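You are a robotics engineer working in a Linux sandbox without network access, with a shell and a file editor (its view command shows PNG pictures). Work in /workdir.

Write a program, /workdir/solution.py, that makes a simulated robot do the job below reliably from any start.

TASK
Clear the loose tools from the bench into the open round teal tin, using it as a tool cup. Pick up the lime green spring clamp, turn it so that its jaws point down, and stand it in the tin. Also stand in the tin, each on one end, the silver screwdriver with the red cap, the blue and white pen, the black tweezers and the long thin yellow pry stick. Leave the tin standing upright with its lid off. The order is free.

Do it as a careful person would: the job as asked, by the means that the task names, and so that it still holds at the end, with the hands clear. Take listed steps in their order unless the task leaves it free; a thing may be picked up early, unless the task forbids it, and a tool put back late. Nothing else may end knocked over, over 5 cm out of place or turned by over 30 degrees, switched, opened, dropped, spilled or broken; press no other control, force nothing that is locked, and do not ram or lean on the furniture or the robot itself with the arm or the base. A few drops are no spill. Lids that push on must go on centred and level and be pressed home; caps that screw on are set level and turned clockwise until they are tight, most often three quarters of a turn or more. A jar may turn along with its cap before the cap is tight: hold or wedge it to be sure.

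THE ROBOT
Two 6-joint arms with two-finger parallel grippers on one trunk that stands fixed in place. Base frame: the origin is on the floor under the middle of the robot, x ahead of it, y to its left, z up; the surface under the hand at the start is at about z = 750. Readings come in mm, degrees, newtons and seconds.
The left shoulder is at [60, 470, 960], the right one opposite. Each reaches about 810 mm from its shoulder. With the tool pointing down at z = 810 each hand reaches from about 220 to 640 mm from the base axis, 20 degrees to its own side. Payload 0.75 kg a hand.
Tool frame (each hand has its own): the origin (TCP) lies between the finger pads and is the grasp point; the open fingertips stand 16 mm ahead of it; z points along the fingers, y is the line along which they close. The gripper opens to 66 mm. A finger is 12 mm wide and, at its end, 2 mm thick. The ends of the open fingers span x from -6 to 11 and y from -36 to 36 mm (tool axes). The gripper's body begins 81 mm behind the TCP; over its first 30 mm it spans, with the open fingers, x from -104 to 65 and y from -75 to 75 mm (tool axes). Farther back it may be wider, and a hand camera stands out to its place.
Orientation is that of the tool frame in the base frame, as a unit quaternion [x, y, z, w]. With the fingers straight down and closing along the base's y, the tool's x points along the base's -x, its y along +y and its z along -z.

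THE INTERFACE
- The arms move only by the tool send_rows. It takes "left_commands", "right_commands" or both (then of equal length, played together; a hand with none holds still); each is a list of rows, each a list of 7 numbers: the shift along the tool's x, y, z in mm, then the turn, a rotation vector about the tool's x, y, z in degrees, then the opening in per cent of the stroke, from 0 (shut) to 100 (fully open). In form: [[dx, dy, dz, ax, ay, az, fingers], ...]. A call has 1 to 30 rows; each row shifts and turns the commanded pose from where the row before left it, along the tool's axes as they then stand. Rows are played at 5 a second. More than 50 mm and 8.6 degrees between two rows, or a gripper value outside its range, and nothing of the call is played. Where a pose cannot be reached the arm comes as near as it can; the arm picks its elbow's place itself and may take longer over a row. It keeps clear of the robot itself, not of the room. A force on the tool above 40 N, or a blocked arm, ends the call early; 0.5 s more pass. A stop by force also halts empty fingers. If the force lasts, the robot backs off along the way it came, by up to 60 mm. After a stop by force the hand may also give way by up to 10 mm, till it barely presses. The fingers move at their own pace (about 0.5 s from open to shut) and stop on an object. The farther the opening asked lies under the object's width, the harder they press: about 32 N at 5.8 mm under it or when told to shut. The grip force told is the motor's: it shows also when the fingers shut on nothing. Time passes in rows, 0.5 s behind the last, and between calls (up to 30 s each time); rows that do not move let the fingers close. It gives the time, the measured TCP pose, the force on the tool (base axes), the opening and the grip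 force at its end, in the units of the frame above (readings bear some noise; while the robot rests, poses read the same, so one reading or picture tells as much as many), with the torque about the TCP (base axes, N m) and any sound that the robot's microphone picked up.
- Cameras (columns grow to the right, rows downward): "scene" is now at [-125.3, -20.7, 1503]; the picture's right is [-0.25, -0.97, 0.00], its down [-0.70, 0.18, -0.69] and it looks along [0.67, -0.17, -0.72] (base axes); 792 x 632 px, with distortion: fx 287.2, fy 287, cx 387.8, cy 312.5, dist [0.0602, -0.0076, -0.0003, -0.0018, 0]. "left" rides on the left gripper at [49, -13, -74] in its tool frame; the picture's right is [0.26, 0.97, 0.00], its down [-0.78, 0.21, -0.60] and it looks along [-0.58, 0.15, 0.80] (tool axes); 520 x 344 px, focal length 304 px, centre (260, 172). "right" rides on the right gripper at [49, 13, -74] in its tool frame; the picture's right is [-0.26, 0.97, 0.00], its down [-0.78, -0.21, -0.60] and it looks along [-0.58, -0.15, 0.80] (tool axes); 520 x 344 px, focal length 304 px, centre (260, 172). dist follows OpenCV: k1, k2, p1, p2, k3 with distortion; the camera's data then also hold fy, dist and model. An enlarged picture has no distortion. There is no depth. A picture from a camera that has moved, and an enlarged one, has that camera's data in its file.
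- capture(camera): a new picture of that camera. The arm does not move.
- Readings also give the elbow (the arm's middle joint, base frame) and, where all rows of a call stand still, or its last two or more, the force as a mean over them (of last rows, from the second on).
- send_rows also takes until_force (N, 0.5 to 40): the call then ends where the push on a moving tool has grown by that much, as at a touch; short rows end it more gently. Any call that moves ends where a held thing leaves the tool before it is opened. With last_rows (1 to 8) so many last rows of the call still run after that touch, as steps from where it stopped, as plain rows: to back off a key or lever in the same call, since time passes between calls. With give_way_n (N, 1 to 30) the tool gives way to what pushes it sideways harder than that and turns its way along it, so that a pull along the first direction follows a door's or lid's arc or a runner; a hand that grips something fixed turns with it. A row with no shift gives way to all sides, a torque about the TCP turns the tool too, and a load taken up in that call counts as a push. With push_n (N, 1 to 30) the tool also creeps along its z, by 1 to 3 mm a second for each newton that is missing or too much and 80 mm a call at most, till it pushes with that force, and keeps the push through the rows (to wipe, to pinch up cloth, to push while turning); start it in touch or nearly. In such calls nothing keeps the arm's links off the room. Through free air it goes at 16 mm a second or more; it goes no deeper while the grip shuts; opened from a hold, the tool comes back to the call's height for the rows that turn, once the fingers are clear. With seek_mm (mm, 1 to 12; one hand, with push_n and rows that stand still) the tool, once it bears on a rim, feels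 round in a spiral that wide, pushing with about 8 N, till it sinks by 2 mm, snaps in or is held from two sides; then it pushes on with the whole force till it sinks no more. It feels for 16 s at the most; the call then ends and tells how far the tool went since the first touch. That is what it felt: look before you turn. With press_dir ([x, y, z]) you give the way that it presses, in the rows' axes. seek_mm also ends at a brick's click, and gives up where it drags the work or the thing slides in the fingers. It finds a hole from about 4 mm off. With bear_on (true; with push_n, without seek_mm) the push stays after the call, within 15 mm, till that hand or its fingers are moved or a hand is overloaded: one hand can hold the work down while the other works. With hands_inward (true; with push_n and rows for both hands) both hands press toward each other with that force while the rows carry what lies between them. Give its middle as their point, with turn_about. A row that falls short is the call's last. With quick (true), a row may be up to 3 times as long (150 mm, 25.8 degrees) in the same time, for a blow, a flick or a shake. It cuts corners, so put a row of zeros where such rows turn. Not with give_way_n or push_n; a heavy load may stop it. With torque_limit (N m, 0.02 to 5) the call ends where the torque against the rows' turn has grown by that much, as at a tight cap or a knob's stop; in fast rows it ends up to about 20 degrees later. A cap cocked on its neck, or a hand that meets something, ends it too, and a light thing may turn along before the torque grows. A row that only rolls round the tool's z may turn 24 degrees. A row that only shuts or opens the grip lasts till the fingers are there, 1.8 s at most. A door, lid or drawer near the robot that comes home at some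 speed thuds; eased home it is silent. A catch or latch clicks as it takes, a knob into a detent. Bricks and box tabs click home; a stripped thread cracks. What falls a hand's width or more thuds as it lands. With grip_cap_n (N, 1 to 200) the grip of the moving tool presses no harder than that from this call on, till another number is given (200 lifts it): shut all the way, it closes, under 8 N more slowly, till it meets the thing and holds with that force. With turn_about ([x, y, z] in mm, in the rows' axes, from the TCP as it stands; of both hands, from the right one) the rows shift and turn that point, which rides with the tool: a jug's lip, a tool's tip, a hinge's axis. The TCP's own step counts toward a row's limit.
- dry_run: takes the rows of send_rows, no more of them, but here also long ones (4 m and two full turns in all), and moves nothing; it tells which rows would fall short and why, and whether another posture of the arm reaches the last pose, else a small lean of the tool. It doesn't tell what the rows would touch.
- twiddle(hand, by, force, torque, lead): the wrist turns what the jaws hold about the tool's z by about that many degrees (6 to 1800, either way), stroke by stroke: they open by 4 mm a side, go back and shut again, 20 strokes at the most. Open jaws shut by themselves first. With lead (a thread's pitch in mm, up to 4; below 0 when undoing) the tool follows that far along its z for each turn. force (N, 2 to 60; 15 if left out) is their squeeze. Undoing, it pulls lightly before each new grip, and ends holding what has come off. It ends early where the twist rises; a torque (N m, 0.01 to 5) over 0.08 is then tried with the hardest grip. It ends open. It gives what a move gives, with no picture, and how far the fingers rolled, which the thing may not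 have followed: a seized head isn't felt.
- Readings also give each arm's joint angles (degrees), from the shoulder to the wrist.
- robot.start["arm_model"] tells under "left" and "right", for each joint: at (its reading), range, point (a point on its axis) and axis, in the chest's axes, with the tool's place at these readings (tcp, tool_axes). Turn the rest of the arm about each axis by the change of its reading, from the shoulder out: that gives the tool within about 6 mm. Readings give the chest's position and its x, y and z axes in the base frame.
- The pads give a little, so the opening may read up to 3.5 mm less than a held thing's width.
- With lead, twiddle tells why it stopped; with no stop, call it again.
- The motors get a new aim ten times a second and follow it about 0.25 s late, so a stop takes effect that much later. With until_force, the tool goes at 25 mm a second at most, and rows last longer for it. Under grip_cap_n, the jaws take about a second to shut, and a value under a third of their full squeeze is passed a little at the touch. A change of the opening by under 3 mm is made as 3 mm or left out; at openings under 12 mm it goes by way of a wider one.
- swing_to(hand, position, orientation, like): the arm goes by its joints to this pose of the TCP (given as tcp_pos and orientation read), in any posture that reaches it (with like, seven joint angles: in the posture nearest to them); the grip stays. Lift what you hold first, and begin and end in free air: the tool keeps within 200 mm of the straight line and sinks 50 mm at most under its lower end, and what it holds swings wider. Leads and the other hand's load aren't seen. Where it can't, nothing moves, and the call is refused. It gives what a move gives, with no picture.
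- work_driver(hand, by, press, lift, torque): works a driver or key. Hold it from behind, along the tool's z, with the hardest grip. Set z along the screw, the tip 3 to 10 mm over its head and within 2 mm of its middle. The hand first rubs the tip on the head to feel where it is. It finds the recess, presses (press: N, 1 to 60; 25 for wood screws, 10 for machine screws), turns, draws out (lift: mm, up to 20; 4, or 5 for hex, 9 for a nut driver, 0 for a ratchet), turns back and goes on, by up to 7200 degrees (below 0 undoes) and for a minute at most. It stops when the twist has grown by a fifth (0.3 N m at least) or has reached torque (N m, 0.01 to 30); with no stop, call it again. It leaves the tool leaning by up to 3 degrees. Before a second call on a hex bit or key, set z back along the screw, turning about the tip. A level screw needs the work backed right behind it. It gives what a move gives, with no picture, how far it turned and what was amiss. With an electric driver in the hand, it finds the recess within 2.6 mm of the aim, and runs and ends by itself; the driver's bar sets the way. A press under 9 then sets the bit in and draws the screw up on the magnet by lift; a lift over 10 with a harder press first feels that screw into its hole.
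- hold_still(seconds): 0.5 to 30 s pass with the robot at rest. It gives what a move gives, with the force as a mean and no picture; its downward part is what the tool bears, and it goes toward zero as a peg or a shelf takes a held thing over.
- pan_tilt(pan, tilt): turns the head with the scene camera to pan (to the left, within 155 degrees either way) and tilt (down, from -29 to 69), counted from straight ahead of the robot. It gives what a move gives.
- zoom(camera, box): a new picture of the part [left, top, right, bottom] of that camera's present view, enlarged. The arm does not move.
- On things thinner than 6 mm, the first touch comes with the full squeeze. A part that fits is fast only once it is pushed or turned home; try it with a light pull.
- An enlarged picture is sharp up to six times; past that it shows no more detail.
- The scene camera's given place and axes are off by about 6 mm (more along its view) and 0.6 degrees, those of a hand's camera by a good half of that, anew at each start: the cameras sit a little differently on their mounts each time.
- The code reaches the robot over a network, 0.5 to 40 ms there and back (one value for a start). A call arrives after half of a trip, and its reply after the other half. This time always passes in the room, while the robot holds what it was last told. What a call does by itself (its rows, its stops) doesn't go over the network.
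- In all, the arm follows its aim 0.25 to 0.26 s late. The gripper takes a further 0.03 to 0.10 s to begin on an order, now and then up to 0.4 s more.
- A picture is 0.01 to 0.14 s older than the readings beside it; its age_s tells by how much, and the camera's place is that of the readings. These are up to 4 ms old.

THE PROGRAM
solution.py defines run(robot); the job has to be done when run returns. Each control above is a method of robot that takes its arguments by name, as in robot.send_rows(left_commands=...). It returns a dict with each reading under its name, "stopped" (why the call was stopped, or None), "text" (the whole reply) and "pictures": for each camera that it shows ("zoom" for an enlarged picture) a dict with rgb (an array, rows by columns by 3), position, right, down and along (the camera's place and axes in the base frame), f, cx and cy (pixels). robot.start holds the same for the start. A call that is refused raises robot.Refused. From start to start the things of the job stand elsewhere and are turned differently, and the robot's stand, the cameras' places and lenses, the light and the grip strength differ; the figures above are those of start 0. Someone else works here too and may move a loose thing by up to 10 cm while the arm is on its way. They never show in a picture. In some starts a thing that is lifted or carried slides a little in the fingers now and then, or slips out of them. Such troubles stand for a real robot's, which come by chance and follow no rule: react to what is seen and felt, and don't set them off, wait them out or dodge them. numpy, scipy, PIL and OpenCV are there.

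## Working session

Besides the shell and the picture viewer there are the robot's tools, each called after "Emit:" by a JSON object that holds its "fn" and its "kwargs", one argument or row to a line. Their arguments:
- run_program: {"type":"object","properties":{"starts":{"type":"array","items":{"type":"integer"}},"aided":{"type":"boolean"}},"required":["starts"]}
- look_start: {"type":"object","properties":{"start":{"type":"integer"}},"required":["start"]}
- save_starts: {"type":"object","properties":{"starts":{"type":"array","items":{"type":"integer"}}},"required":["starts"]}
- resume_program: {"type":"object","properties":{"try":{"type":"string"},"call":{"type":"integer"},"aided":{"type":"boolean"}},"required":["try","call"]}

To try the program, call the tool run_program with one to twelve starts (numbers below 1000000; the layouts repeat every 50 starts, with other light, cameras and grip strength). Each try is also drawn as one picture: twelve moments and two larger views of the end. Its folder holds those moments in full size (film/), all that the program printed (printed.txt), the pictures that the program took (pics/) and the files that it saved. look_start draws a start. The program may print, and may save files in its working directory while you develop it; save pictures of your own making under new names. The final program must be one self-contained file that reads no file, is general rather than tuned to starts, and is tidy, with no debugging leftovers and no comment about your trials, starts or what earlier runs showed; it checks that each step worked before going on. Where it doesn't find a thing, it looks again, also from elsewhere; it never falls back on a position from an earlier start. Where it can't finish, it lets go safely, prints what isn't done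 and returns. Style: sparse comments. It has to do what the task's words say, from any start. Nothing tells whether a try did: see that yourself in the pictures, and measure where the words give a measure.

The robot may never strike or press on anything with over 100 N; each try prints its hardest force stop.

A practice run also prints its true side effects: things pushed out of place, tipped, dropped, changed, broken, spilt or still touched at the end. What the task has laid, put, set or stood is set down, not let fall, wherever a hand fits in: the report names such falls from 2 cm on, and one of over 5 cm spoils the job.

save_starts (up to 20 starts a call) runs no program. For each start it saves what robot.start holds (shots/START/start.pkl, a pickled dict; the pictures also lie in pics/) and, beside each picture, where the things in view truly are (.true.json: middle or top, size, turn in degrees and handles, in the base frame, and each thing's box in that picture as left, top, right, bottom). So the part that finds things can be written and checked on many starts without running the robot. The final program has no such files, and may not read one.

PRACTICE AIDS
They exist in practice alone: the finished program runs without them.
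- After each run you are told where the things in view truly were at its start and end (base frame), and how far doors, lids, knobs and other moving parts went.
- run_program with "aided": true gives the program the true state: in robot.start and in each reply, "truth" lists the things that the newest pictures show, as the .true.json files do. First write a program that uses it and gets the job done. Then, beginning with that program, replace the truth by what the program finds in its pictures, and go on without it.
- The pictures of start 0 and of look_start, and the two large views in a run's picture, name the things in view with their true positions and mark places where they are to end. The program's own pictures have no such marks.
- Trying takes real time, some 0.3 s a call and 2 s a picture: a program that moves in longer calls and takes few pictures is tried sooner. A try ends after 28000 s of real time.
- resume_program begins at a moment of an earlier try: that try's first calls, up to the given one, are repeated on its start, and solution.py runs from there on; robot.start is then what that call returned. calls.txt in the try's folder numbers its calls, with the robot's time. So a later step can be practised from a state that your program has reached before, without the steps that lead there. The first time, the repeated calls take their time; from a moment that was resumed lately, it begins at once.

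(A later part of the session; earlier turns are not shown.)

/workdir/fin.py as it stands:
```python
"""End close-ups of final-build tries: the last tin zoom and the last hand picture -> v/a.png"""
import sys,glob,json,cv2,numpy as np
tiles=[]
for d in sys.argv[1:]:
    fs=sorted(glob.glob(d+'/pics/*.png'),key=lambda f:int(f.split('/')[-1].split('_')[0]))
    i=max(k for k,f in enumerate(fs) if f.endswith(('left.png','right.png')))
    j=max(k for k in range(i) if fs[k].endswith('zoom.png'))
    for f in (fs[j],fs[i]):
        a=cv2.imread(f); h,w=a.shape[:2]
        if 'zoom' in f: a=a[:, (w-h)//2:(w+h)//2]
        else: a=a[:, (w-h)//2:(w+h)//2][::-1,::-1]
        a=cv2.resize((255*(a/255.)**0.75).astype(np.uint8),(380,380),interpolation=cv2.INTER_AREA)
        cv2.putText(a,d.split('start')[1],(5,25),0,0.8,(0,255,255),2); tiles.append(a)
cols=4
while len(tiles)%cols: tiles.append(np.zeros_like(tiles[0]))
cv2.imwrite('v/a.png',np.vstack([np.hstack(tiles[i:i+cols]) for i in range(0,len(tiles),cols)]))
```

View /workdir/v/a.png

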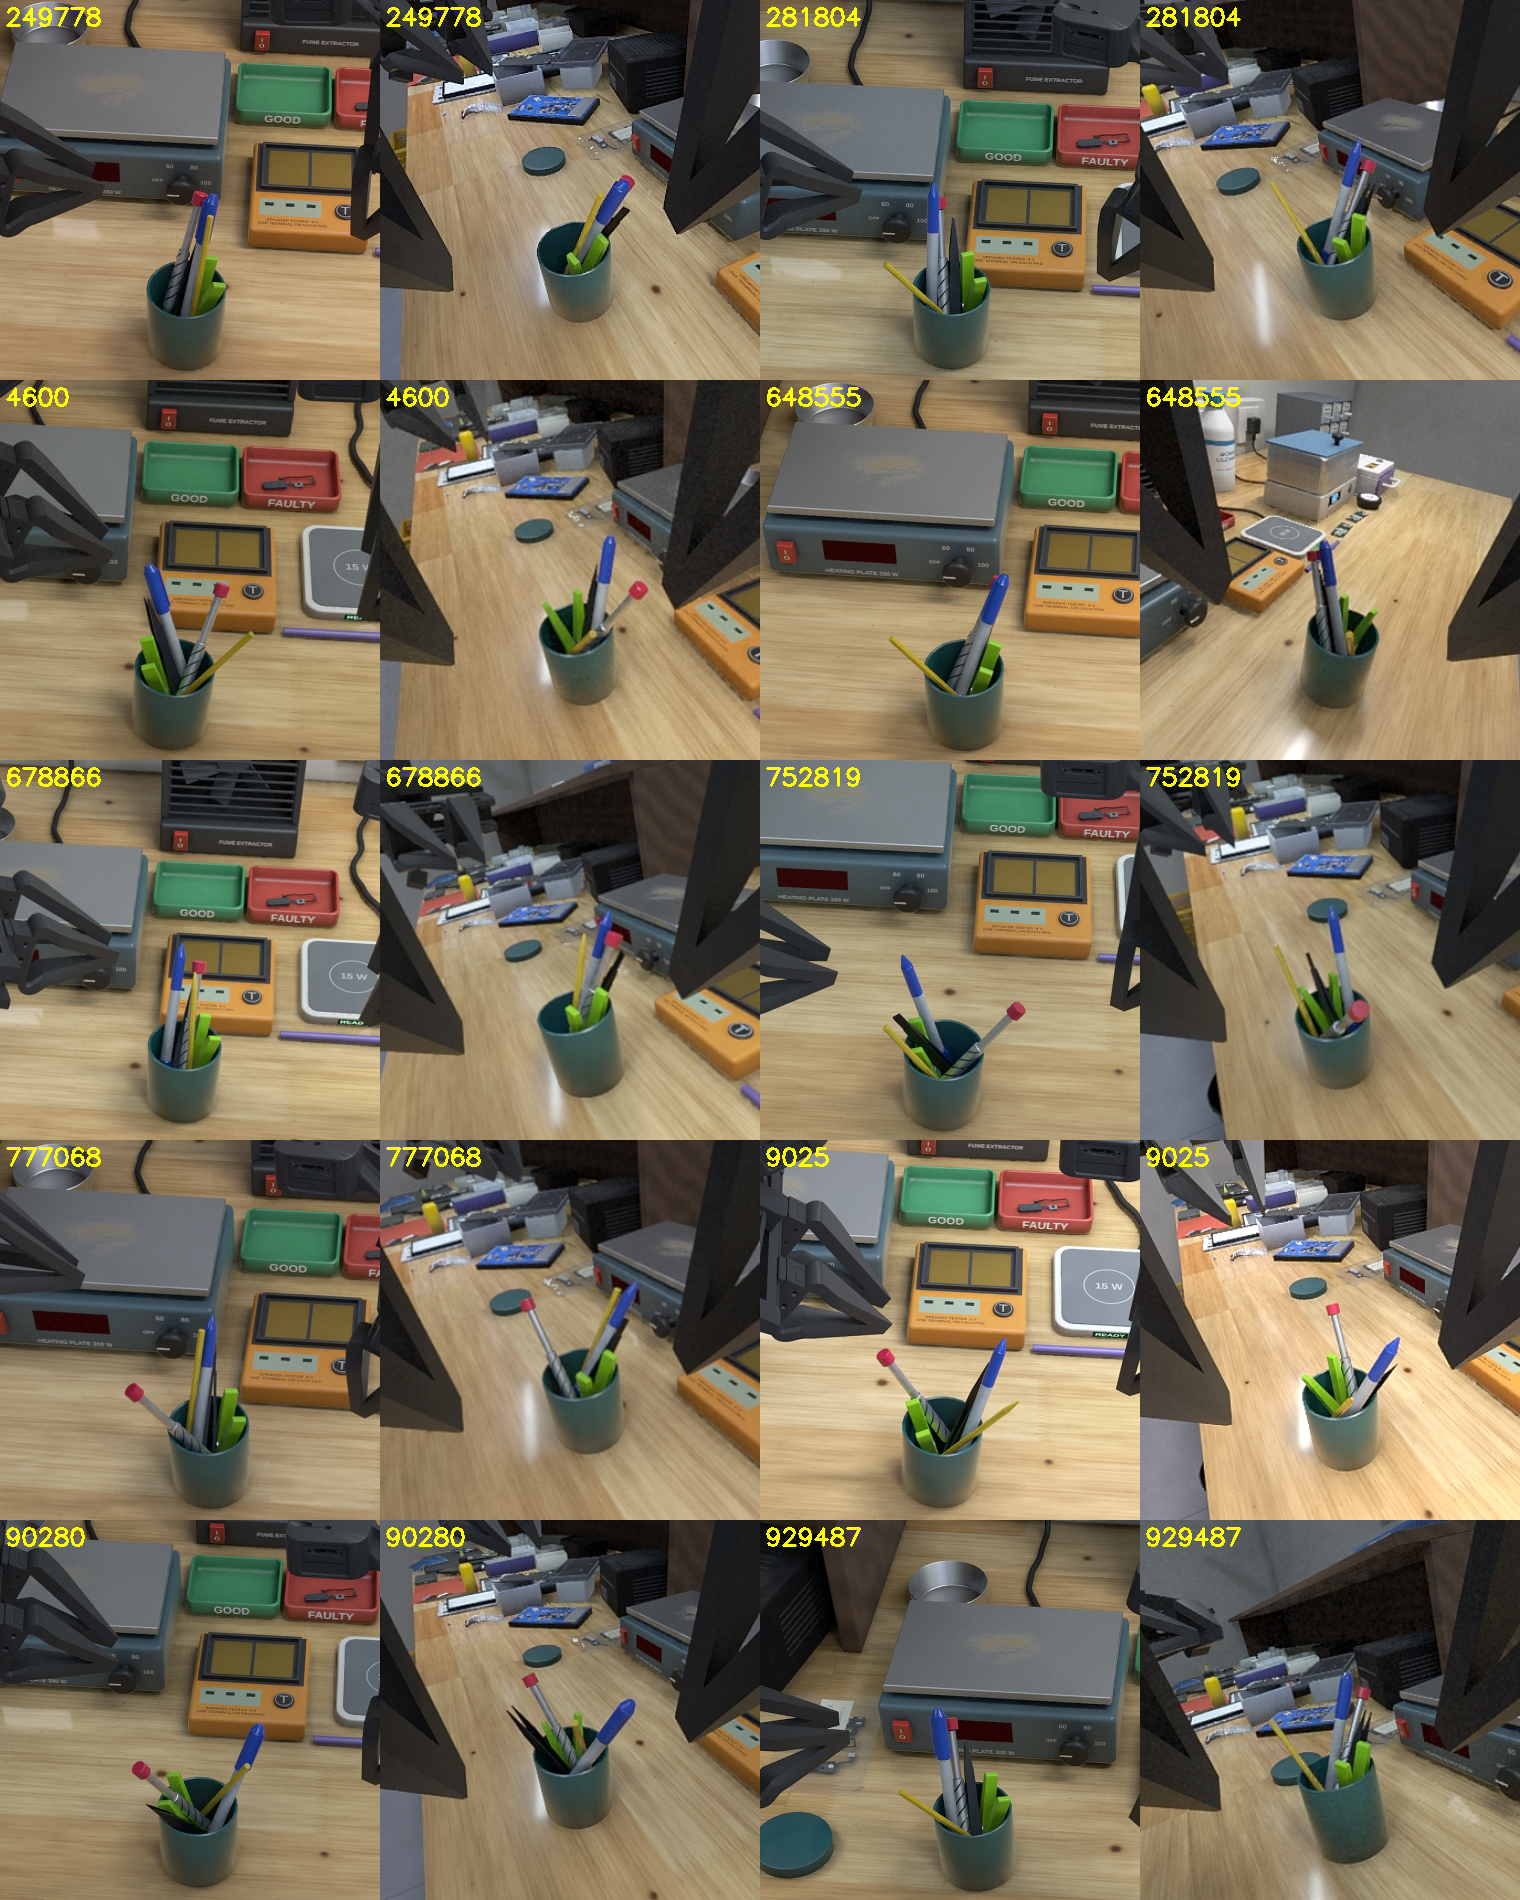

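Emit:
{"fn": "run_program", "kwargs": {
  "starts": [203217,919307,340863,846258,83220,580302,780799,843539,188881,391683],
  "aided": false
}}

```text
start 203217: the program ran to its end; ended at 503 s after 417 calls; force stops 0; side effects: none; picture: runs/051_start203217/film.png
truly, at the start (base frame, mm): lime spring clamp middle [447.0, -181.0, 755.0], turned 0.0 degrees; teal tin top [429.0, 47.0, 754.0], turned -102.0 degrees; red capped screwdriver middle [357.0, 27.0, 755.0], turned 89.0 degrees; blue pen middle [426.0, -115.0, 755.0], turned -158.0 degrees; black tweezers middle [506.0, 186.0, 754.0], turned 148.0 degrees; yellow pry stick middle [418.0, 118.0, 752.0], turned 178.0 degrees; clamp arm middle [447.0, -198.0, 755.0], turned to -0.0 degrees (shut 0.0, open 28.0); glue brush middle [570.0, -112.0, 754.0], turned -90.0 degrees; red capped screwdriver swivel middle [358.0, 92.0, 755.0], turned to -0.0 degrees (shut 0.0, open 360.0); logic board middle [585.0, -210.0, 751.0], turned -86.0 degrees; teal tin middle [429.0, 47.0, 781.0], turned -102.0 degrees; logic board middle [585.0, -285.0, 751.0], turned -95.0 degrees; test button middle [595.0, -25.0, 773.0], slid to -0.0 (shut 0.0, open 2.0); glue pot lid middle [588.0, -353.0, 766.0], turned -90.0 degrees; cleaner lid middle [683.0, -285.0, 867.0], turned to -0.0 degrees (shut 0.0, open 105.0); ultraviolet glue pot middle [588.0, -353.0, 759.0], turned -90.0 degrees
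truly, at the end (base frame, mm): lime spring clamp middle [418.0, 66.0, 791.0], turned 117.0 degrees; red capped screwdriver middle [421.0, 58.0, 806.0], turned 81.0 degrees; blue pen middle [422.0, 28.0, 818.0], turned -114.0 degrees; black tweezers middle [437.0, 56.0, 798.0], turned 4.0 degrees; yellow pry stick middle [408.0, 43.0, 805.0], turned -112.0 degrees; squeezed glue tube middle [448.0, 594.0, 757.0], turned -90.0 degrees; teal tin lid middle [500.0, 330.0, 755.0], turned -90.0 degrees; pink pick middle [542.0, 620.0, 761.0], turned -28.0 degrees; right white box middle [542.0, 631.0, 778.0], turned -93.0 degrees; blue test board middle [573.0, 494.0, 757.0], turned -45.0 degrees; curing button middle [620.0, -490.0, 813.0], slid to -0.0 (shut 0.0, open 2.0); removed phone display middle [574.0, 669.0, 807.0], turned -128.0 degrees; white film scrap middle [472.0, 740.0, 763.0], turned -60.0 degrees; large foam tray middle [471.0, 748.0, 761.0], turned -95.0 degrees; white film scrap middle [496.0, 739.0, 763.0], turned -62.0 degrees; white tablet frame middle [461.0, 753.0, 753.0], turned -96.0 degrees
truly, parts that move: clamp arm turns from 0 (shut) to 28 (open) degrees: -0 at the start, -0 to 28 on the way, -0 at the end; red capped screwdriver swivel turns from 0 (shut) to 360 (open) degrees: -0 at the start, -52.1 to 0.2 on the way, -52.1 at the end; test button slides from 0 (shut) to 2 (open) mm: -0 at the start, -0 to -0 on the way, -0 at the end; cleaner lid turns from 0 (shut) to 105 (open) degrees: -0 at the start, -0 to -0 on the way, -0 at the end; curing button slides from 0 (shut) to 2 (open) mm: -0 at the start, -0 to -0 on the way, -0 at the end; cleaner start button slides from 0 (shut) to 2 (open) mm: -0 at the start, -0 to -0 on the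 way, -0 at the end; heat dial turns from 0 (shut) to 180 (open) degrees: 0 at the start, 0 to 0 on the way, 0 at the end; black tweezers leg turns from 0 (shut) to 4 (open) degrees: -0 at the start, -0 to 3.9 on the way, -0 at the end

start 919307: the program ran to its end; ended at 584 s after 457 calls; force stops 0; side effects: none; picture: runs/051_start919307/film.png
truly, at the start (base frame, mm): lime spring clamp middle [525.0, -204.0, 755.0], turned -127.0 degrees; teal tin top [575.0, 180.0, 754.0], turned -75.0 degrees; red capped screwdriver middle [419.0, 81.0, 755.0], turned 141.0 degrees; blue pen middle [482.0, -84.0, 755.0], turned -57.0 degrees; black tweezers middle [368.0, 215.0, 754.0], turned -113.0 degrees; yellow pry stick middle [444.0, 320.0, 752.0], turned 102.0 degrees; black tweezers leg middle [364.0, 217.0, 754.0], turned to -0.0 degrees (shut 0.0, open 4.0); teal tin lid middle [550.0, 330.0, 755.0], turned -90.0 degrees; teal tin middle [575.0, 180.0, 781.0], turned -75.0 degrees; clamp arm middle [512.0, -195.0, 755.0], turned to -0.0 degrees (shut 0.0, open 28.0); heating plate switch middle [663.0, 260.0, 782.0], turned to -9.0 degrees (shut -9.0, open 9.0); shielded earpiece speaker middle [647.0, 330.0, 754.0], turned -88.0 degrees; clear mixed flex bag middle [673.0, 332.0, 754.0]; slim earpiece speaker middle [675.0, 331.0, 753.0], turned -91.0 degrees; glue brush middle [620.0, -112.0, 754.0], turned -90.0 degrees; test button middle [645.0, -25.0, 773.0], slid to -0.0 (shut 0.0, open 2.0)
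truly, at the end (base frame, mm): lime spring clamp middle [583.0, 177.0, 790.0], turned -51.0 degrees; teal tin top [575.0, 180.0, 754.0], turned -75.0 degrees; red capped screwdriver middle [592.0, 182.0, 804.0], turned -35.0 degrees; blue pen middle [595.0, 190.0, 821.0], turned 139.0 degrees; black tweezers middle [565.0, 171.0, 806.0], turned 126.0 degrees; yellow pry stick middle [563.0, 160.0, 810.0], turned -61.0 degrees; squeezed glue tube middle [498.0, 594.0, 757.0], turned -90.0 degrees; teal tin lid middle [550.0, 330.0, 755.0], turned -90.0 degrees; right white box middle [592.0, 631.0, 778.0], turned -93.0 degrees; blue test board middle [623.0, 494.0, 757.0], turned -45.0 degrees; white film scrap middle [522.0, 740.0, 763.0], turned -60.0 degrees; curing button middle [670.0, -490.0, 813.0], slid to -0.0 (shut 0.0, open 2.0); large foam tray middle [521.0, 748.0, 761.0], turned -95.0 degrees; removed phone display middle [624.0, 669.0, 807.0], turned -128.0 degrees; white tablet frame middle [511.0, 753.0, 753.0], turned -96.0 degrees; glue pot lid middle [638.0, -353.0, 766.0], turned -90.0 degrees
truly, parts that move: black tweezers leg turns from 0 (shut) to 4 (open) degrees: -0 at the start, -0 to 3.9 on the way, -0 at the end; clamp arm turns from 0 (shut) to 28 (open) degrees: -0 at the start, -0 to 28 on the way, -0 at the end; heating plate switch turns from -9 (shut) to 9 (open) degrees: -9 at the start, -9 to -9 on the way, -9 at the end; test button slides from 0 (shut) to 2 (open) mm: -0 at the start, -0 to -0 on the way, -0 at the end; heat dial turns from 0 (shut) to 180 (open) degrees: 0 at the start, 0 to 0 on the way, 0 at the end; curing button slides from 0 (shut) to 2 (open) mm: -0 at the start, -0 to -0 on the way, -0 at the end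; cleaner start button slides from 0 (shut) to 2 (open) mm: -0 at the start, -0 to -0 on the way, -0 at the end; cleaner lid turns from 0 (shut) to 105 (open) degrees: -0 at the start, -0 to -0 on the way, -0 at the end

start 340863: the program ran to its end; ended at 624 s after 519 calls; force stops 0; side effects: none; picture: runs/051_start340863/film.png
truly, at the start (base frame, mm): lime spring clamp middle [509.0, -127.0, 755.0], turned -11.0 degrees; teal tin top [413.0, 84.0, 754.0], turned 123.0 degrees; red capped screwdriver middle [330.0, 20.0, 755.0], turned 84.0 degrees; blue pen middle [402.0, -76.0, 755.0], turned 165.0 degrees; black tweezers middle [464.0, 169.0, 754.0], turned -163.0 degrees; yellow pry stick middle [343.0, 339.0, 752.0], turned -16.0 degrees; teal tin middle [413.0, 84.0, 781.0], turned 123.0 degrees; clamp arm middle [506.0, -142.0, 755.0], turned to -0.0 degrees (shut 0.0, open 28.0); black tweezers leg middle [463.0, 173.0, 754.0], turned to -0.0 degrees (shut 0.0, open 4.0); glue brush middle [570.0, -112.0, 754.0], turned -90.0 degrees; test button middle [595.0, -25.0, 773.0], slid to -0.0 (shut 0.0, open 2.0); logic board middle [585.0, -210.0, 751.0], turned -86.0 degrees; speaker tester middle [625.0, 5.0, 763.0], turned -90.0 degrees; teal tin lid middle [500.0, 330.0, 755.0], turned -90.0 degrees; heat dial middle [603.0, 114.0, 779.0], turned to 0.0 degrees (shut 0.0, open 180.0); charging pad middle [645.0, -118.0, 755.0], turned -90.0 degrees
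truly, at the end (base frame, mm): lime spring clamp middle [408.0, 77.0, 793.0], turned 72.0 degrees; red capped screwdriver middle [397.0, 84.0, 805.0], turned 105.0 degrees; blue pen middle [436.0, 76.0, 817.0], turned 51.0 degrees; black tweezers middle [426.0, 78.0, 802.0], turned -137.0 degrees; yellow pry stick middle [405.0, 93.0, 805.0], turned 72.0 degrees; squeezed glue tube middle [448.0, 594.0, 757.0], turned -90.0 degrees; teal tin lid middle [500.0, 330.0, 755.0], turned -90.0 degrees; pink pick middle [542.0, 620.0, 761.0], turned -28.0 degrees; right white box middle [542.0, 631.0, 778.0], turned -93.0 degrees; blue test board middle [573.0, 494.0, 757.0], turned -45.0 degrees; curing button middle [620.0, -490.0, 813.0], slid to -0.0 (shut 0.0, open 2.0); removed phone display middle [574.0, 669.0, 807.0], turned -128.0 degrees; white film scrap middle [472.0, 740.0, 763.0], turned -60.0 degrees; large foam tray middle [471.0, 748.0, 761.0], turned -95.0 degrees; white film scrap middle [496.0, 739.0, 763.0], turned -62.0 degrees; white tablet frame middle [461.0, 753.0, 753.0], turned -96.0 degrees
truly, parts that move: clamp arm turns from 0 (shut) to 28 (open) degrees: -0 at the start, -0 to 28 on the way, -0 at the end; black tweezers leg turns from 0 (shut) to 4 (open) degrees: -0 at the start, -0 to 3.9 on the way, -0 at the end; test button slides from 0 (shut) to 2 (open) mm: -0 at the start, -0 to -0 on the way, -0 at the end; heat dial turns from 0 (shut) to 180 (open) degrees: 0 at the start, 0 to 0 on the way, 0 at the end; curing button slides from 0 (shut) to 2 (open) mm: -0 at the start, -0 to -0 on the way, -0 at the end; cleaner lid turns from 0 (shut) to 105 (open) degrees: -0 at the start, -0 to -0 on the way, -0 at the end; red capped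 screwdriver swivel turns from 0 (shut) to 360 (open) degrees: -0 at the start, -11.8 to 101.6 on the way, 101.6 at the end; cleaner start button slides from 0 (shut) to 2 (open) mm: -0 at the start, -0 to -0 on the way, -0 at the end

start 846258: the program ran to its end; ended at 539 s after 442 calls; force stops 0; side effects: none; picture: runs/051_start846258/film.png
truly, at the start (base frame, mm): lime spring clamp middle [601.0, -154.0, 755.0], turned 42.0 degrees; teal tin top [606.0, 44.0, 754.0], turned -72.0 degrees; red capped screwdriver middle [437.0, 130.0, 755.0], turned -96.0 degrees; blue pen middle [578.0, -67.0, 755.0], turned 150.0 degrees; black tweezers middle [611.0, 179.0, 754.0], turned -170.0 degrees; yellow pry stick middle [446.0, 300.0, 752.0], turned -67.0 degrees; red capped screwdriver swivel middle [431.0, 66.0, 755.0], turned to -0.0 degrees (shut 0.0, open 360.0); black tweezers leg middle [611.0, 183.0, 754.0], turned to -0.0 degrees (shut 0.0, open 4.0); teal tin middle [606.0, 44.0, 781.0], turned -72.0 degrees; teal tin lid middle [600.0, 330.0, 755.0], turned -90.0 degrees; heat dial middle [703.0, 114.0, 779.0], turned to 0.0 degrees (shut 0.0, open 180.0); heating plate switch middle [713.0, 260.0, 782.0], turned to -9.0 degrees (shut -9.0, open 9.0); shielded earpiece speaker middle [697.0, 330.0, 754.0], turned -88.0 degrees
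truly, at the end (base frame, mm): lime spring clamp middle [617.0, 34.0, 793.0], turned -74.0 degrees; teal tin top [600.0, 39.0, 754.0], turned -62.0 degrees; red capped screwdriver middle [591.0, 26.0, 803.0], turned -82.0 degrees; blue pen middle [603.0, 61.0, 813.0], turned -109.0 degrees; black tweezers middle [617.0, 47.0, 803.0], turned -26.0 degrees; yellow pry stick middle [580.0, 48.0, 808.0], turned 103.0 degrees; small glue cap middle [475.0, 629.0, 751.0], turned -90.0 degrees; squeezed glue tube middle [548.0, 594.0, 757.0], turned -90.0 degrees; teal tin lid middle [600.0, 330.0, 755.0], turned -90.0 degrees; pink pick middle [642.0, 620.0, 761.0], turned -28.0 degrees; right white box middle [642.0, 631.0, 778.0], turned -93.0 degrees; blue test board middle [673.0, 494.0, 757.0], turned -45.0 degrees; large foam tray middle [571.0, 748.0, 761.0], turned -95.0 degrees
truly, parts that move: red capped screwdriver swivel turns from 0 (shut) to 360 (open) degrees: -0 at the start, -0 to 1 on the way, 1 at the end; black tweezers leg turns from 0 (shut) to 4 (open) degrees: -0 at the start, -0 to 3.9 on the way, -0 at the end; heat dial turns from 0 (shut) to 180 (open) degrees: 0 at the start, 0 to 0 on the way, 0 at the end; heating plate switch turns from -9 (shut) to 9 (open) degrees: -9 at the start, -9 to -9 on the way, -9 at the end; clamp arm turns from 0 (shut) to 28 (open) degrees: -0 at the start, -0 to 28 on the way, -0 at the end; cleaner start button slides from 0 (shut) to 2 (open) mm: -0 at the start, -0 to -0 on the way, -0 at the end; test button slides from 0 (shut) to 2 (open) mm: -0 at the start, -0 to -0 on the way, -0 at the end

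start 83220: the program ran to its end; ended at 678 s after 523 calls; force stops 0; side effects: none; picture: runs/051_start83220/film.png
truly, at the start (base frame, mm): lime spring clamp middle [545.0, -49.0, 755.0], turned -90.0 degrees; teal tin top [457.0, 96.0, 754.0], turned 4.0 degrees; red capped screwdriver middle [326.0, 94.0, 754.0], turned 119.0 degrees; blue pen middle [353.0, -184.0, 755.0], turned 72.0 degrees; black tweezers middle [549.0, 128.0, 754.0], turned -118.0 degrees; yellow pry stick middle [418.0, 211.0, 752.0], turned -14.0 degrees; teal tin middle [457.0, 96.0, 781.0], turned 4.0 degrees; teal tin lid middle [500.0, 330.0, 755.0], turned -90.0 degrees; clamp arm middle [529.0, -49.0, 755.0], turned to -0.0 degrees (shut 0.0, open 28.0); glue brush middle [570.0, -112.0, 754.0], turned -90.0 degrees; heating plate switch middle [613.0, 260.0, 782.0], turned to -9.0 degrees (shut -9.0, open 9.0); black tweezers leg middle [545.0, 130.0, 754.0], turned to -0.0 degrees (shut 0.0, open 4.0); test button middle [595.0, -25.0, 773.0], slid to -0.0 (shut 0.0, open 2.0); logic board middle [585.0, -210.0, 751.0], turned -86.0 degrees; shielded earpiece speaker middle [597.0, 330.0, 754.0], turned -88.0 degrees; heat dial middle [603.0, 114.0, 779.0], turned to 0.0 degrees (shut 0.0, open 180.0)
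truly, at the end (base frame, mm): lime spring clamp middle [474.0, 91.0, 792.0], turned -83.0 degrees; teal tin top [457.0, 98.0, 754.0], turned 8.0 degrees; red capped screwdriver middle [447.0, 108.0, 802.0], turned 106.0 degrees; blue pen middle [438.0, 111.0, 816.0], turned 100.0 degrees; black tweezers middle [468.0, 100.0, 799.0], turned 168.0 degrees; yellow pry stick middle [468.0, 103.0, 808.0], turned 169.0 degrees; squeezed glue tube middle [448.0, 594.0, 757.0], turned -90.0 degrees; teal tin lid middle [500.0, 330.0, 755.0], turned -90.0 degrees; pink pick middle [542.0, 620.0, 761.0], turned -28.0 degrees; right white box middle [542.0, 631.0, 778.0], turned -93.0 degrees; blue test board middle [573.0, 494.0, 757.0], turned -45.0 degrees; curing button middle [620.0, -490.0, 813.0], slid to -0.0 (shut 0.0, open 2.0); removed phone display middle [574.0, 669.0, 807.0], turned -128.0 degrees; white film scrap middle [472.0, 740.0, 763.0], turned -60.0 degrees; large foam tray middle [471.0, 748.0, 761.0], turned -95.0 degrees; glue pot lid middle [588.0, -353.0, 766.0], turned -90.0 degrees
truly, parts that move: clamp arm turns from 0 (shut) to 28 (open) degrees: -0 at the start, -0 to 28 on the way, -0 at the end; heating plate switch turns from -9 (shut) to 9 (open) degrees: -9 at the start, -9 to -9 on the way, -9 at the end; black tweezers leg turns from 0 (shut) to 4 (open) degrees: -0 at the start, -0 to 3.9 on the way, -0 at the end; test button slides from 0 (shut) to 2 (open) mm: -0 at the start, -0 to -0 on the way, -0 at the end; heat dial turns from 0 (shut) to 180 (open) degrees: 0 at the start, 0 to 0 on the way, 0 at the end; curing button slides from 0 (shut) to 2 (open) mm: -0 at the start, -0 to -0 on the way, -0 at the end; cleaner start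 button slides from 0 (shut) to 2 (open) mm: -0 at the start, -0 to -0 on the way, -0 at the end; cleaner lid turns from 0 (shut) to 105 (open) degrees: -0 at the start, -0 to -0 on the way, -0 at the end

start 580302: the program ran to its end; ended at 557 s after 437 calls; force stops 0; side effects: none; picture: runs/051_start580302/film.png
truly, at the start (base frame, mm): lime spring clamp middle [543.0, -166.0, 755.0], turned 56.0 degrees; teal tin top [533.0, 45.0, 754.0], turned -128.0 degrees; red capped screwdriver middle [416.0, 32.0, 755.0], turned -27.0 degrees; blue pen middle [391.0, -76.0, 755.0], turned 63.0 degrees; black tweezers middle [406.0, 161.0, 754.0], turned 55.0 degrees; yellow pry stick middle [551.0, 170.0, 752.0], turned -84.0 degrees; red capped screwdriver swivel middle [474.0, 3.0, 755.0], turned to -0.0 degrees (shut 0.0, open 360.0); clamp arm middle [556.0, -175.0, 755.0], turned to -0.0 degrees (shut 0.0, open 28.0); teal tin middle [533.0, 45.0, 781.0], turned -128.0 degrees; black tweezers leg middle [410.0, 158.0, 754.0], turned to -0.0 degrees (shut 0.0, open 4.0); glue brush middle [620.0, -162.0, 754.0], turned -90.0 degrees; test button middle [645.0, -75.0, 773.0], slid to -0.0 (shut 0.0, open 2.0); logic board middle [635.0, -260.0, 751.0], turned -86.0 degrees; speaker tester middle [675.0, -45.0, 763.0], turned -90.0 degrees; heat dial middle [653.0, 64.0, 779.0], turned to 0.0 degrees (shut 0.0, open 180.0); charging pad middle [695.0, -168.0, 755.0], turned -90.0 degrees
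truly, at the end (base frame, mm): lime spring clamp middle [525.0, 59.0, 793.0], turned 74.0 degrees; teal tin top [533.0, 45.0, 754.0], turned -127.0 degrees; red capped screwdriver middle [547.0, 41.0, 802.0], turned 13.0 degrees; blue pen middle [551.0, 33.0, 813.0], turned -166.0 degrees; black tweezers middle [543.0, 47.0, 798.0], turned -169.0 degrees; yellow pry stick middle [525.0, 38.0, 814.0], turned 160.0 degrees; small glue cap middle [425.0, 579.0, 751.0], turned -90.0 degrees; squeezed glue tube middle [498.0, 544.0, 757.0], turned -90.0 degrees; pink pick middle [592.0, 570.0, 761.0], turned -28.0 degrees; right white box middle [592.0, 581.0, 778.0], turned -93.0 degrees; large foam tray middle [521.0, 698.0, 761.0], turned -95.0 degrees; white tablet frame middle [511.0, 703.0, 753.0], turned -96.0 degrees; removed phone display middle [624.0, 619.0, 807.0], turned -128.0 degrees; purple pick case middle [612.0, 558.0, 758.0], turned -93.0 degrees; teal tin lid middle [550.0, 280.0, 755.0], turned -90.0 degrees; blue test board middle [623.0, 444.0, 757.0], turned -45.0 degrees
truly, parts that move: red capped screwdriver swivel turns from 0 (shut) to 360 (open) degrees: -0 at the start, -12.4 to 0.7 on the way, -2.7 at the end; clamp arm turns from 0 (shut) to 28 (open) degrees: -0 at the start, -0 to 28 on the way, -0 at the end; black tweezers leg turns from 0 (shut) to 4 (open) degrees: -0 at the start, -0 to 3.9 on the way, -0 at the end; test button slides from 0 (shut) to 2 (open) mm: -0 at the start, -0 to -0 on the way, -0 at the end; heat dial turns from 0 (shut) to 180 (open) degrees: 0 at the start, 0 to 0 on the way, 0 at the end; curing button slides from 0 (shut) to 2 (open) mm: -0 at the start, -0 to -0 on the way, -0 at the end; heating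 plate switch turns from -9 (shut) to 9 (open) degrees: -9 at the start, -9 to -9 on the way, -9 at the end

start 780799: the program ran to its end; ended at 505 s after 421 calls; force stops 0; side effects: none; picture: runs/051_start780799/film.png
truly, at the start (base frame, mm): lime spring clamp middle [432.0, -82.0, 755.0], turned 14.0 degrees; teal tin top [416.0, 2.0, 754.0], turned -1.0 degrees; red capped screwdriver middle [350.0, -27.0, 755.0], turned 103.0 degrees; blue pen middle [438.0, -198.0, 755.0], turned 75.0 degrees; black tweezers middle [415.0, 140.0, 754.0], turned 67.0 degrees; yellow pry stick middle [366.0, 314.0, 752.0], turned -91.0 degrees; black tweezers leg middle [419.0, 138.0, 754.0], turned to -0.0 degrees (shut 0.0, open 4.0); teal tin middle [416.0, 2.0, 781.0], turned -1.0 degrees; teal tin lid middle [500.0, 280.0, 755.0], turned -90.0 degrees; clamp arm middle [436.0, -97.0, 755.0], turned to -0.0 degrees (shut 0.0, open 28.0); heating plate switch middle [613.0, 210.0, 782.0], turned to -9.0 degrees (shut -9.0, open 9.0); heat dial middle [603.0, 64.0, 779.0], turned to 0.0 degrees (shut 0.0, open 180.0); shielded earpiece speaker middle [597.0, 280.0, 754.0], turned -88.0 degrees; clear mixed flex bag middle [623.0, 282.0, 754.0]; slim earpiece speaker middle [625.0, 281.0, 753.0], turned -91.0 degrees; heating plate middle [685.0, 130.0, 784.0], turned -90.0 degrees
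truly, at the end (base frame, mm): lime spring clamp middle [404.0, 12.0, 793.0], turned 82.0 degrees; red capped screwdriver middle [423.0, -13.0, 804.0], turned -19.0 degrees; blue pen middle [434.0, -6.0, 818.0], turned 89.0 degrees; black tweezers middle [426.0, 7.0, 798.0], turned 35.0 degrees; yellow pry stick middle [421.0, 1.0, 808.0], turned -2.0 degrees; small glue cap middle [375.0, 579.0, 751.0], turned -90.0 degrees; squeezed glue tube middle [448.0, 544.0, 757.0], turned -90.0 degrees; right white box middle [542.0, 581.0, 778.0], turned -93.0 degrees; pink pick middle [542.0, 570.0, 761.0], turned -28.0 degrees; white film scrap middle [471.0, 690.0, 763.0], turned -60.0 degrees; removed phone display middle [574.0, 619.0, 807.0], turned -128.0 degrees; large foam tray middle [471.0, 698.0, 761.0], turned -95.0 degrees; purple pick case middle [562.0, 558.0, 758.0], turned -93.0 degrees; white tablet frame middle [461.0, 703.0, 753.0], turned -96.0 degrees; blue test board middle [573.0, 444.0, 757.0], turned -45.0 degrees; curing button middle [620.0, -540.0, 813.0], slid to -0.0 (shut 0.0, open 2.0)
truly, parts that move: black tweezers leg turns from 0 (shut) to 4 (open) degrees: -0 at the start, -0 to 3.9 on the way, -0 at the end; clamp arm turns from 0 (shut) to 28 (open) degrees: -0 at the start, -0 to 28 on the way, -0 at the end; heating plate switch turns from -9 (shut) to 9 (open) degrees: -9 at the start, -9 to -9 on the way, -9 at the end; heat dial turns from 0 (shut) to 180 (open) degrees: 0 at the start, 0 to 0 on the way, 0 at the end; test button slides from 0 (shut) to 2 (open) mm: -0 at the start, -0 to -0 on the way, -0 at the end; curing button slides from 0 (shut) to 2 (open) mm: -0 at the start, -0 to -0 on the way, -0 at the end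; red capped screwdriver swivel turns from 0 (shut) to 360 (open) degrees: -0 at the start, -0.7 to 9.9 on the way, 9.9 at the end; cleaner start button slides from 0 (shut) to 2 (open) mm: -0 at the start, -0 to -0 on the way, -0 at the end

start 843539: the program ran to its end; ended at 564 s after 452 calls; force stops 0; side effects: none; picture: runs/051_start843539/film.png
truly, at the start (base frame, mm): lime spring clamp middle [527.0, -14.0, 755.0], turned -30.0 degrees; teal tin top [510.0, 82.0, 754.0], turned 9.0 degrees; red capped screwdriver middle [390.0, -20.0, 755.0], turned 25.0 degrees; blue pen middle [541.0, -121.0, 755.0], turned -127.0 degrees; black tweezers middle [486.0, 239.0, 754.0], turned 61.0 degrees; yellow pry stick middle [448.0, 375.0, 752.0], turned -114.0 degrees; red capped screwdriver swivel middle [449.0, 7.0, 755.0], turned to -0.0 degrees (shut 0.0, open 360.0); clamp arm middle [520.0, -28.0, 755.0], turned to -0.0 degrees (shut 0.0, open 28.0); teal tin middle [510.0, 82.0, 781.0], turned 9.0 degrees; black tweezers leg middle [490.0, 237.0, 754.0], turned to -0.0 degrees (shut 0.0, open 4.0); glue brush middle [620.0, -62.0, 754.0], turned -90.0 degrees; teal tin lid middle [550.0, 380.0, 755.0], turned -90.0 degrees; logic board middle [635.0, -160.0, 751.0], turned -86.0 degrees; test button middle [645.0, 25.0, 773.0], slid to -0.0 (shut 0.0, open 2.0); logic board middle [635.0, -235.0, 751.0], turned -95.0 degrees; heat dial middle [653.0, 164.0, 779.0], turned to 0.0 degrees (shut 0.0, open 180.0)
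truly, at the end (base frame, mm): lime spring clamp middle [520.0, 74.0, 792.0], turned -79.0 degrees; teal tin top [509.0, 83.0, 754.0], turned 10.0 degrees; red capped screwdriver middle [499.0, 101.0, 810.0], turned 86.0 degrees; blue pen middle [531.0, 90.0, 817.0], turned -33.0 degrees; black tweezers middle [519.0, 81.0, 798.0], turned 173.0 degrees; yellow pry stick middle [522.0, 99.0, 805.0], turned 8.0 degrees; squeezed glue tube middle [498.0, 644.0, 757.0], turned -90.0 degrees; teal tin lid middle [550.0, 380.0, 755.0], turned -90.0 degrees; blue test board middle [623.0, 544.0, 757.0], turned -45.0 degrees; curing button middle [670.0, -440.0, 813.0], slid to -0.0 (shut 0.0, open 2.0); pink pick middle [592.0, 670.0, 761.0], turned -28.0 degrees; right white box middle [592.0, 681.0, 778.0], turned -93.0 degrees; red capped screwdriver swivel middle [501.0, 126.0, 870.0], turned to 46.8 degrees (shut 0.0, open 360.0); shielded earpiece speaker middle [647.0, 380.0, 754.0], turned -88.0 degrees; white film scrap middle [522.0, 790.0, 763.0], turned -60.0 degrees; removed phone display middle [624.0, 719.0, 807.0], turned -128.0 degrees
truly, parts that move: red capped screwdriver swivel turns from 0 (shut) to 360 (open) degrees: -0 at the start, -0 to 46.8 on the way, 46.8 at the end; clamp arm turns from 0 (shut) to 28 (open) degrees: -0 at the start, -0 to 28 on the way, -0 at the end; black tweezers leg turns from 0 (shut) to 4 (open) degrees: -0 at the start, -0 to 3.9 on the way, -0 at the end; test button slides from 0 (shut) to 2 (open) mm: -0 at the start, -0 to -0 on the way, -0 at the end; heat dial turns from 0 (shut) to 180 (open) degrees: 0 at the start, 0 to 0 on the way, 0 at the end; curing button slides from 0 (shut) to 2 (open) mm: -0 at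 the start, -0 to -0 on the way, -0 at the end; heating plate switch turns from -9 (shut) to 9 (open) degrees: -9 at the start, -9 to -9 on the way, -9 at the end; cleaner lid turns from 0 (shut) to 105 (open) degrees: -0 at the start, -0 to -0 on the way, -0 at the end

start 188881: the program ran to its end; ended at 528 s after 440 calls; force stops 0; side effects: none; picture: runs/051_start188881/film.png
truly, at the start (base frame, mm): lime spring clamp middle [405.0, 29.0, 755.0], turned 8.0 degrees; teal tin top [562.0, 107.0, 754.0], turned 101.0 degrees; red capped screwdriver middle [389.0, 161.0, 755.0], turned -105.0 degrees; blue pen middle [457.0, -109.0, 755.0], turned -141.0 degrees; black tweezers middle [499.0, 240.0, 754.0], turned 9.0 degrees; yellow pry stick middle [408.0, 416.0, 752.0], turned -64.0 degrees; clamp arm middle [407.0, 13.0, 755.0], turned to -0.0 degrees (shut 0.0, open 28.0); black tweezers leg middle [499.0, 236.0, 754.0], turned to -0.0 degrees (shut 0.0, open 4.0); teal tin lid middle [550.0, 380.0, 755.0], turned -90.0 degrees; heating plate switch middle [663.0, 310.0, 782.0], turned to -9.0 degrees (shut -9.0, open 9.0); shielded earpiece speaker middle [647.0, 380.0, 754.0], turned -88.0 degrees; teal tin middle [562.0, 107.0, 781.0], turned 101.0 degrees; glue brush middle [620.0, -62.0, 754.0], turned -90.0 degrees; clear mixed flex bag middle [673.0, 382.0, 754.0]; slim earpiece speaker middle [675.0, 381.0, 753.0], turned -91.0 degrees; heat dial middle [653.0, 164.0, 779.0], turned to 0.0 degrees (shut 0.0, open 180.0)
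truly, at the end (base frame, mm): lime spring clamp middle [574.0, 98.0, 792.0], turned -78.0 degrees; teal tin top [561.0, 107.0, 754.0], turned 101.0 degrees; red capped screwdriver middle [565.0, 105.0, 807.0], turned 8.0 degrees; blue pen middle [579.0, 114.0, 810.0], turned 176.0 degrees; black tweezers middle [573.0, 105.0, 799.0], turned 179.0 degrees; yellow pry stick middle [576.0, 122.0, 806.0], turned -3.0 degrees; squeezed glue tube middle [498.0, 644.0, 757.0], turned -90.0 degrees; teal tin lid middle [550.0, 380.0, 755.0], turned -90.0 degrees; blue test board middle [623.0, 544.0, 757.0], turned -44.0 degrees; pink pick middle [592.0, 670.0, 761.0], turned -28.0 degrees; right white box middle [592.0, 682.0, 778.0], turned -93.0 degrees; curing button middle [670.0, -440.0, 813.0], slid to -0.0 (shut 0.0, open 2.0); shielded earpiece speaker middle [647.0, 380.0, 754.0], turned -88.0 degrees; removed phone display middle [624.0, 719.0, 807.0], turned -128.0 degrees
truly, parts that move: clamp arm turns from 0 (shut) to 28 (open) degrees: -0 at the start, -0 to 28 on the way, -0 at the end; black tweezers leg turns from 0 (shut) to 4 (open) degrees: -0 at the start, -0 to 3.9 on the way, -0 at the end; heating plate switch turns from -9 (shut) to 9 (open) degrees: -9 at the start, -9 to -9 on the way, -9 at the end; heat dial turns from 0 (shut) to 180 (open) degrees: 0 at the start, 0 to 0 on the way, 0 at the end; test button slides from 0 (shut) to 2 (open) mm: -0 at the start, -0 to -0 on the way, -0 at the end; curing button slides from 0 (shut) to 2 (open) mm: -0 at the start, -0 to -0 on the way, -0 at the end; red capped screwdriver swivel turns from 0 (shut) to 360 (open) degrees: -0 at the start, -2.5 to 12.7 on the way, 12.7 at the end

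start 391683: the program ran to its end; ended at 497 s after 402 calls; force stops 1, the hardest at 40 N; side effects: none; picture: runs/051_start391683/film.png
truly, at the start (base frame, mm): lime spring clamp middle [456.0, -23.0, 755.0], turned -67.0 degrees; teal tin top [437.0, 149.0, 754.0], turned -63.0 degrees; red capped screwdriver middle [330.0, 193.0, 755.0], turned 106.0 degrees; blue pen middle [361.0, -99.0, 755.0], turned 172.0 degrees; black tweezers middle [530.0, 270.0, 754.0], turned -50.0 degrees; yellow pry stick middle [342.0, 337.0, 752.0], turned 152.0 degrees; teal tin lid middle [500.0, 380.0, 755.0], turned -90.0 degrees; black tweezers leg middle [526.0, 268.0, 754.0], turned to -0.0 degrees (shut 0.0, open 4.0); teal tin middle [437.0, 149.0, 781.0], turned -63.0 degrees; clamp arm middle [441.0, -29.0, 755.0], turned to -0.0 degrees (shut 0.0, open 28.0); heating plate switch middle [613.0, 310.0, 782.0], turned to -9.0 degrees (shut -9.0, open 9.0); shielded earpiece speaker middle [597.0, 380.0, 754.0], turned -88.0 degrees; clear mixed flex bag middle [623.0, 382.0, 754.0]; slim earpiece speaker middle [625.0, 381.0, 753.0], turned -91.0 degrees; heat dial middle [603.0, 164.0, 779.0], turned to 0.0 degrees (shut 0.0, open 180.0); charging port middle [646.0, 382.0, 754.0], turned 91.0 degrees
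truly, at the end (base frame, mm): lime spring clamp middle [447.0, 136.0, 793.0], turned -101.0 degrees; teal tin top [436.0, 149.0, 754.0], turned -63.0 degrees; red capped screwdriver middle [449.0, 154.0, 802.0], turned -11.0 degrees; blue pen middle [454.0, 161.0, 813.0], turned 169.0 degrees; black tweezers middle [445.0, 144.0, 798.0], turned 169.0 degrees; yellow pry stick middle [421.0, 163.0, 808.0], turned -89.0 degrees; squeezed glue tube middle [448.0, 644.0, 757.0], turned -90.0 degrees; teal tin lid middle [500.0, 380.0, 755.0], turned -90.0 degrees; blue test board middle [573.0, 544.0, 757.0], turned -45.0 degrees; curing button middle [620.0, -440.0, 813.0], slid to -0.0 (shut 0.0, open 2.0); right white box middle [542.0, 681.0, 778.0], turned -93.0 degrees; shielded earpiece speaker middle [597.0, 380.0, 754.0], turned -88.0 degrees; removed phone display middle [574.0, 719.0, 807.0], turned -128.0 degrees; red capped screwdriver swivel middle [489.0, 146.0, 853.0], turned to 6.0 degrees (shut 0.0, open 360.0); glue pot lid middle [588.0, -303.0, 766.0], turned -90.0 degrees; slim earpiece speaker middle [625.0, 381.0, 753.0], turned -91.0 degrees
truly, parts that move: black tweezers leg turns from 0 (shut) to 4 (open) degrees: -0 at the start, -0 to 3.9 on the way, -0 at the end; clamp arm turns from 0 (shut) to 28 (open) degrees: -0 at the start, -0 to 28 on the way, -0 at the end; heating plate switch turns from -9 (shut) to 9 (open) degrees: -9 at the start, -9 to -9 on the way, -9 at the end; heat dial turns from 0 (shut) to 180 (open) degrees: 0 at the start, 0 to 0 on the way, 0 at the end; test button slides from 0 (shut) to 2 (open) mm: -0 at the start, -0 to -0 on the way, -0 at the end; curing button slides from 0 (shut) to 2 (open) mm: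 -0 at the start, -0 to -0 on the way, -0 at the end; red capped screwdriver swivel turns from 0 (shut) to 360 (open) degrees: -0 at the start, -0.5 to 6 on the way, 6 at the end
```

```bash
cd /workdir && python fin.py runs/051_* && python -c "
import cv2; a=cv2.imread('v/a.png'); cv2.imwrite('v/a.png',cv2.resize(a,None,fx=0.8,fy=0.8,interpolation=cv2.INTER_AREA))"
```

```text
(no output)
```

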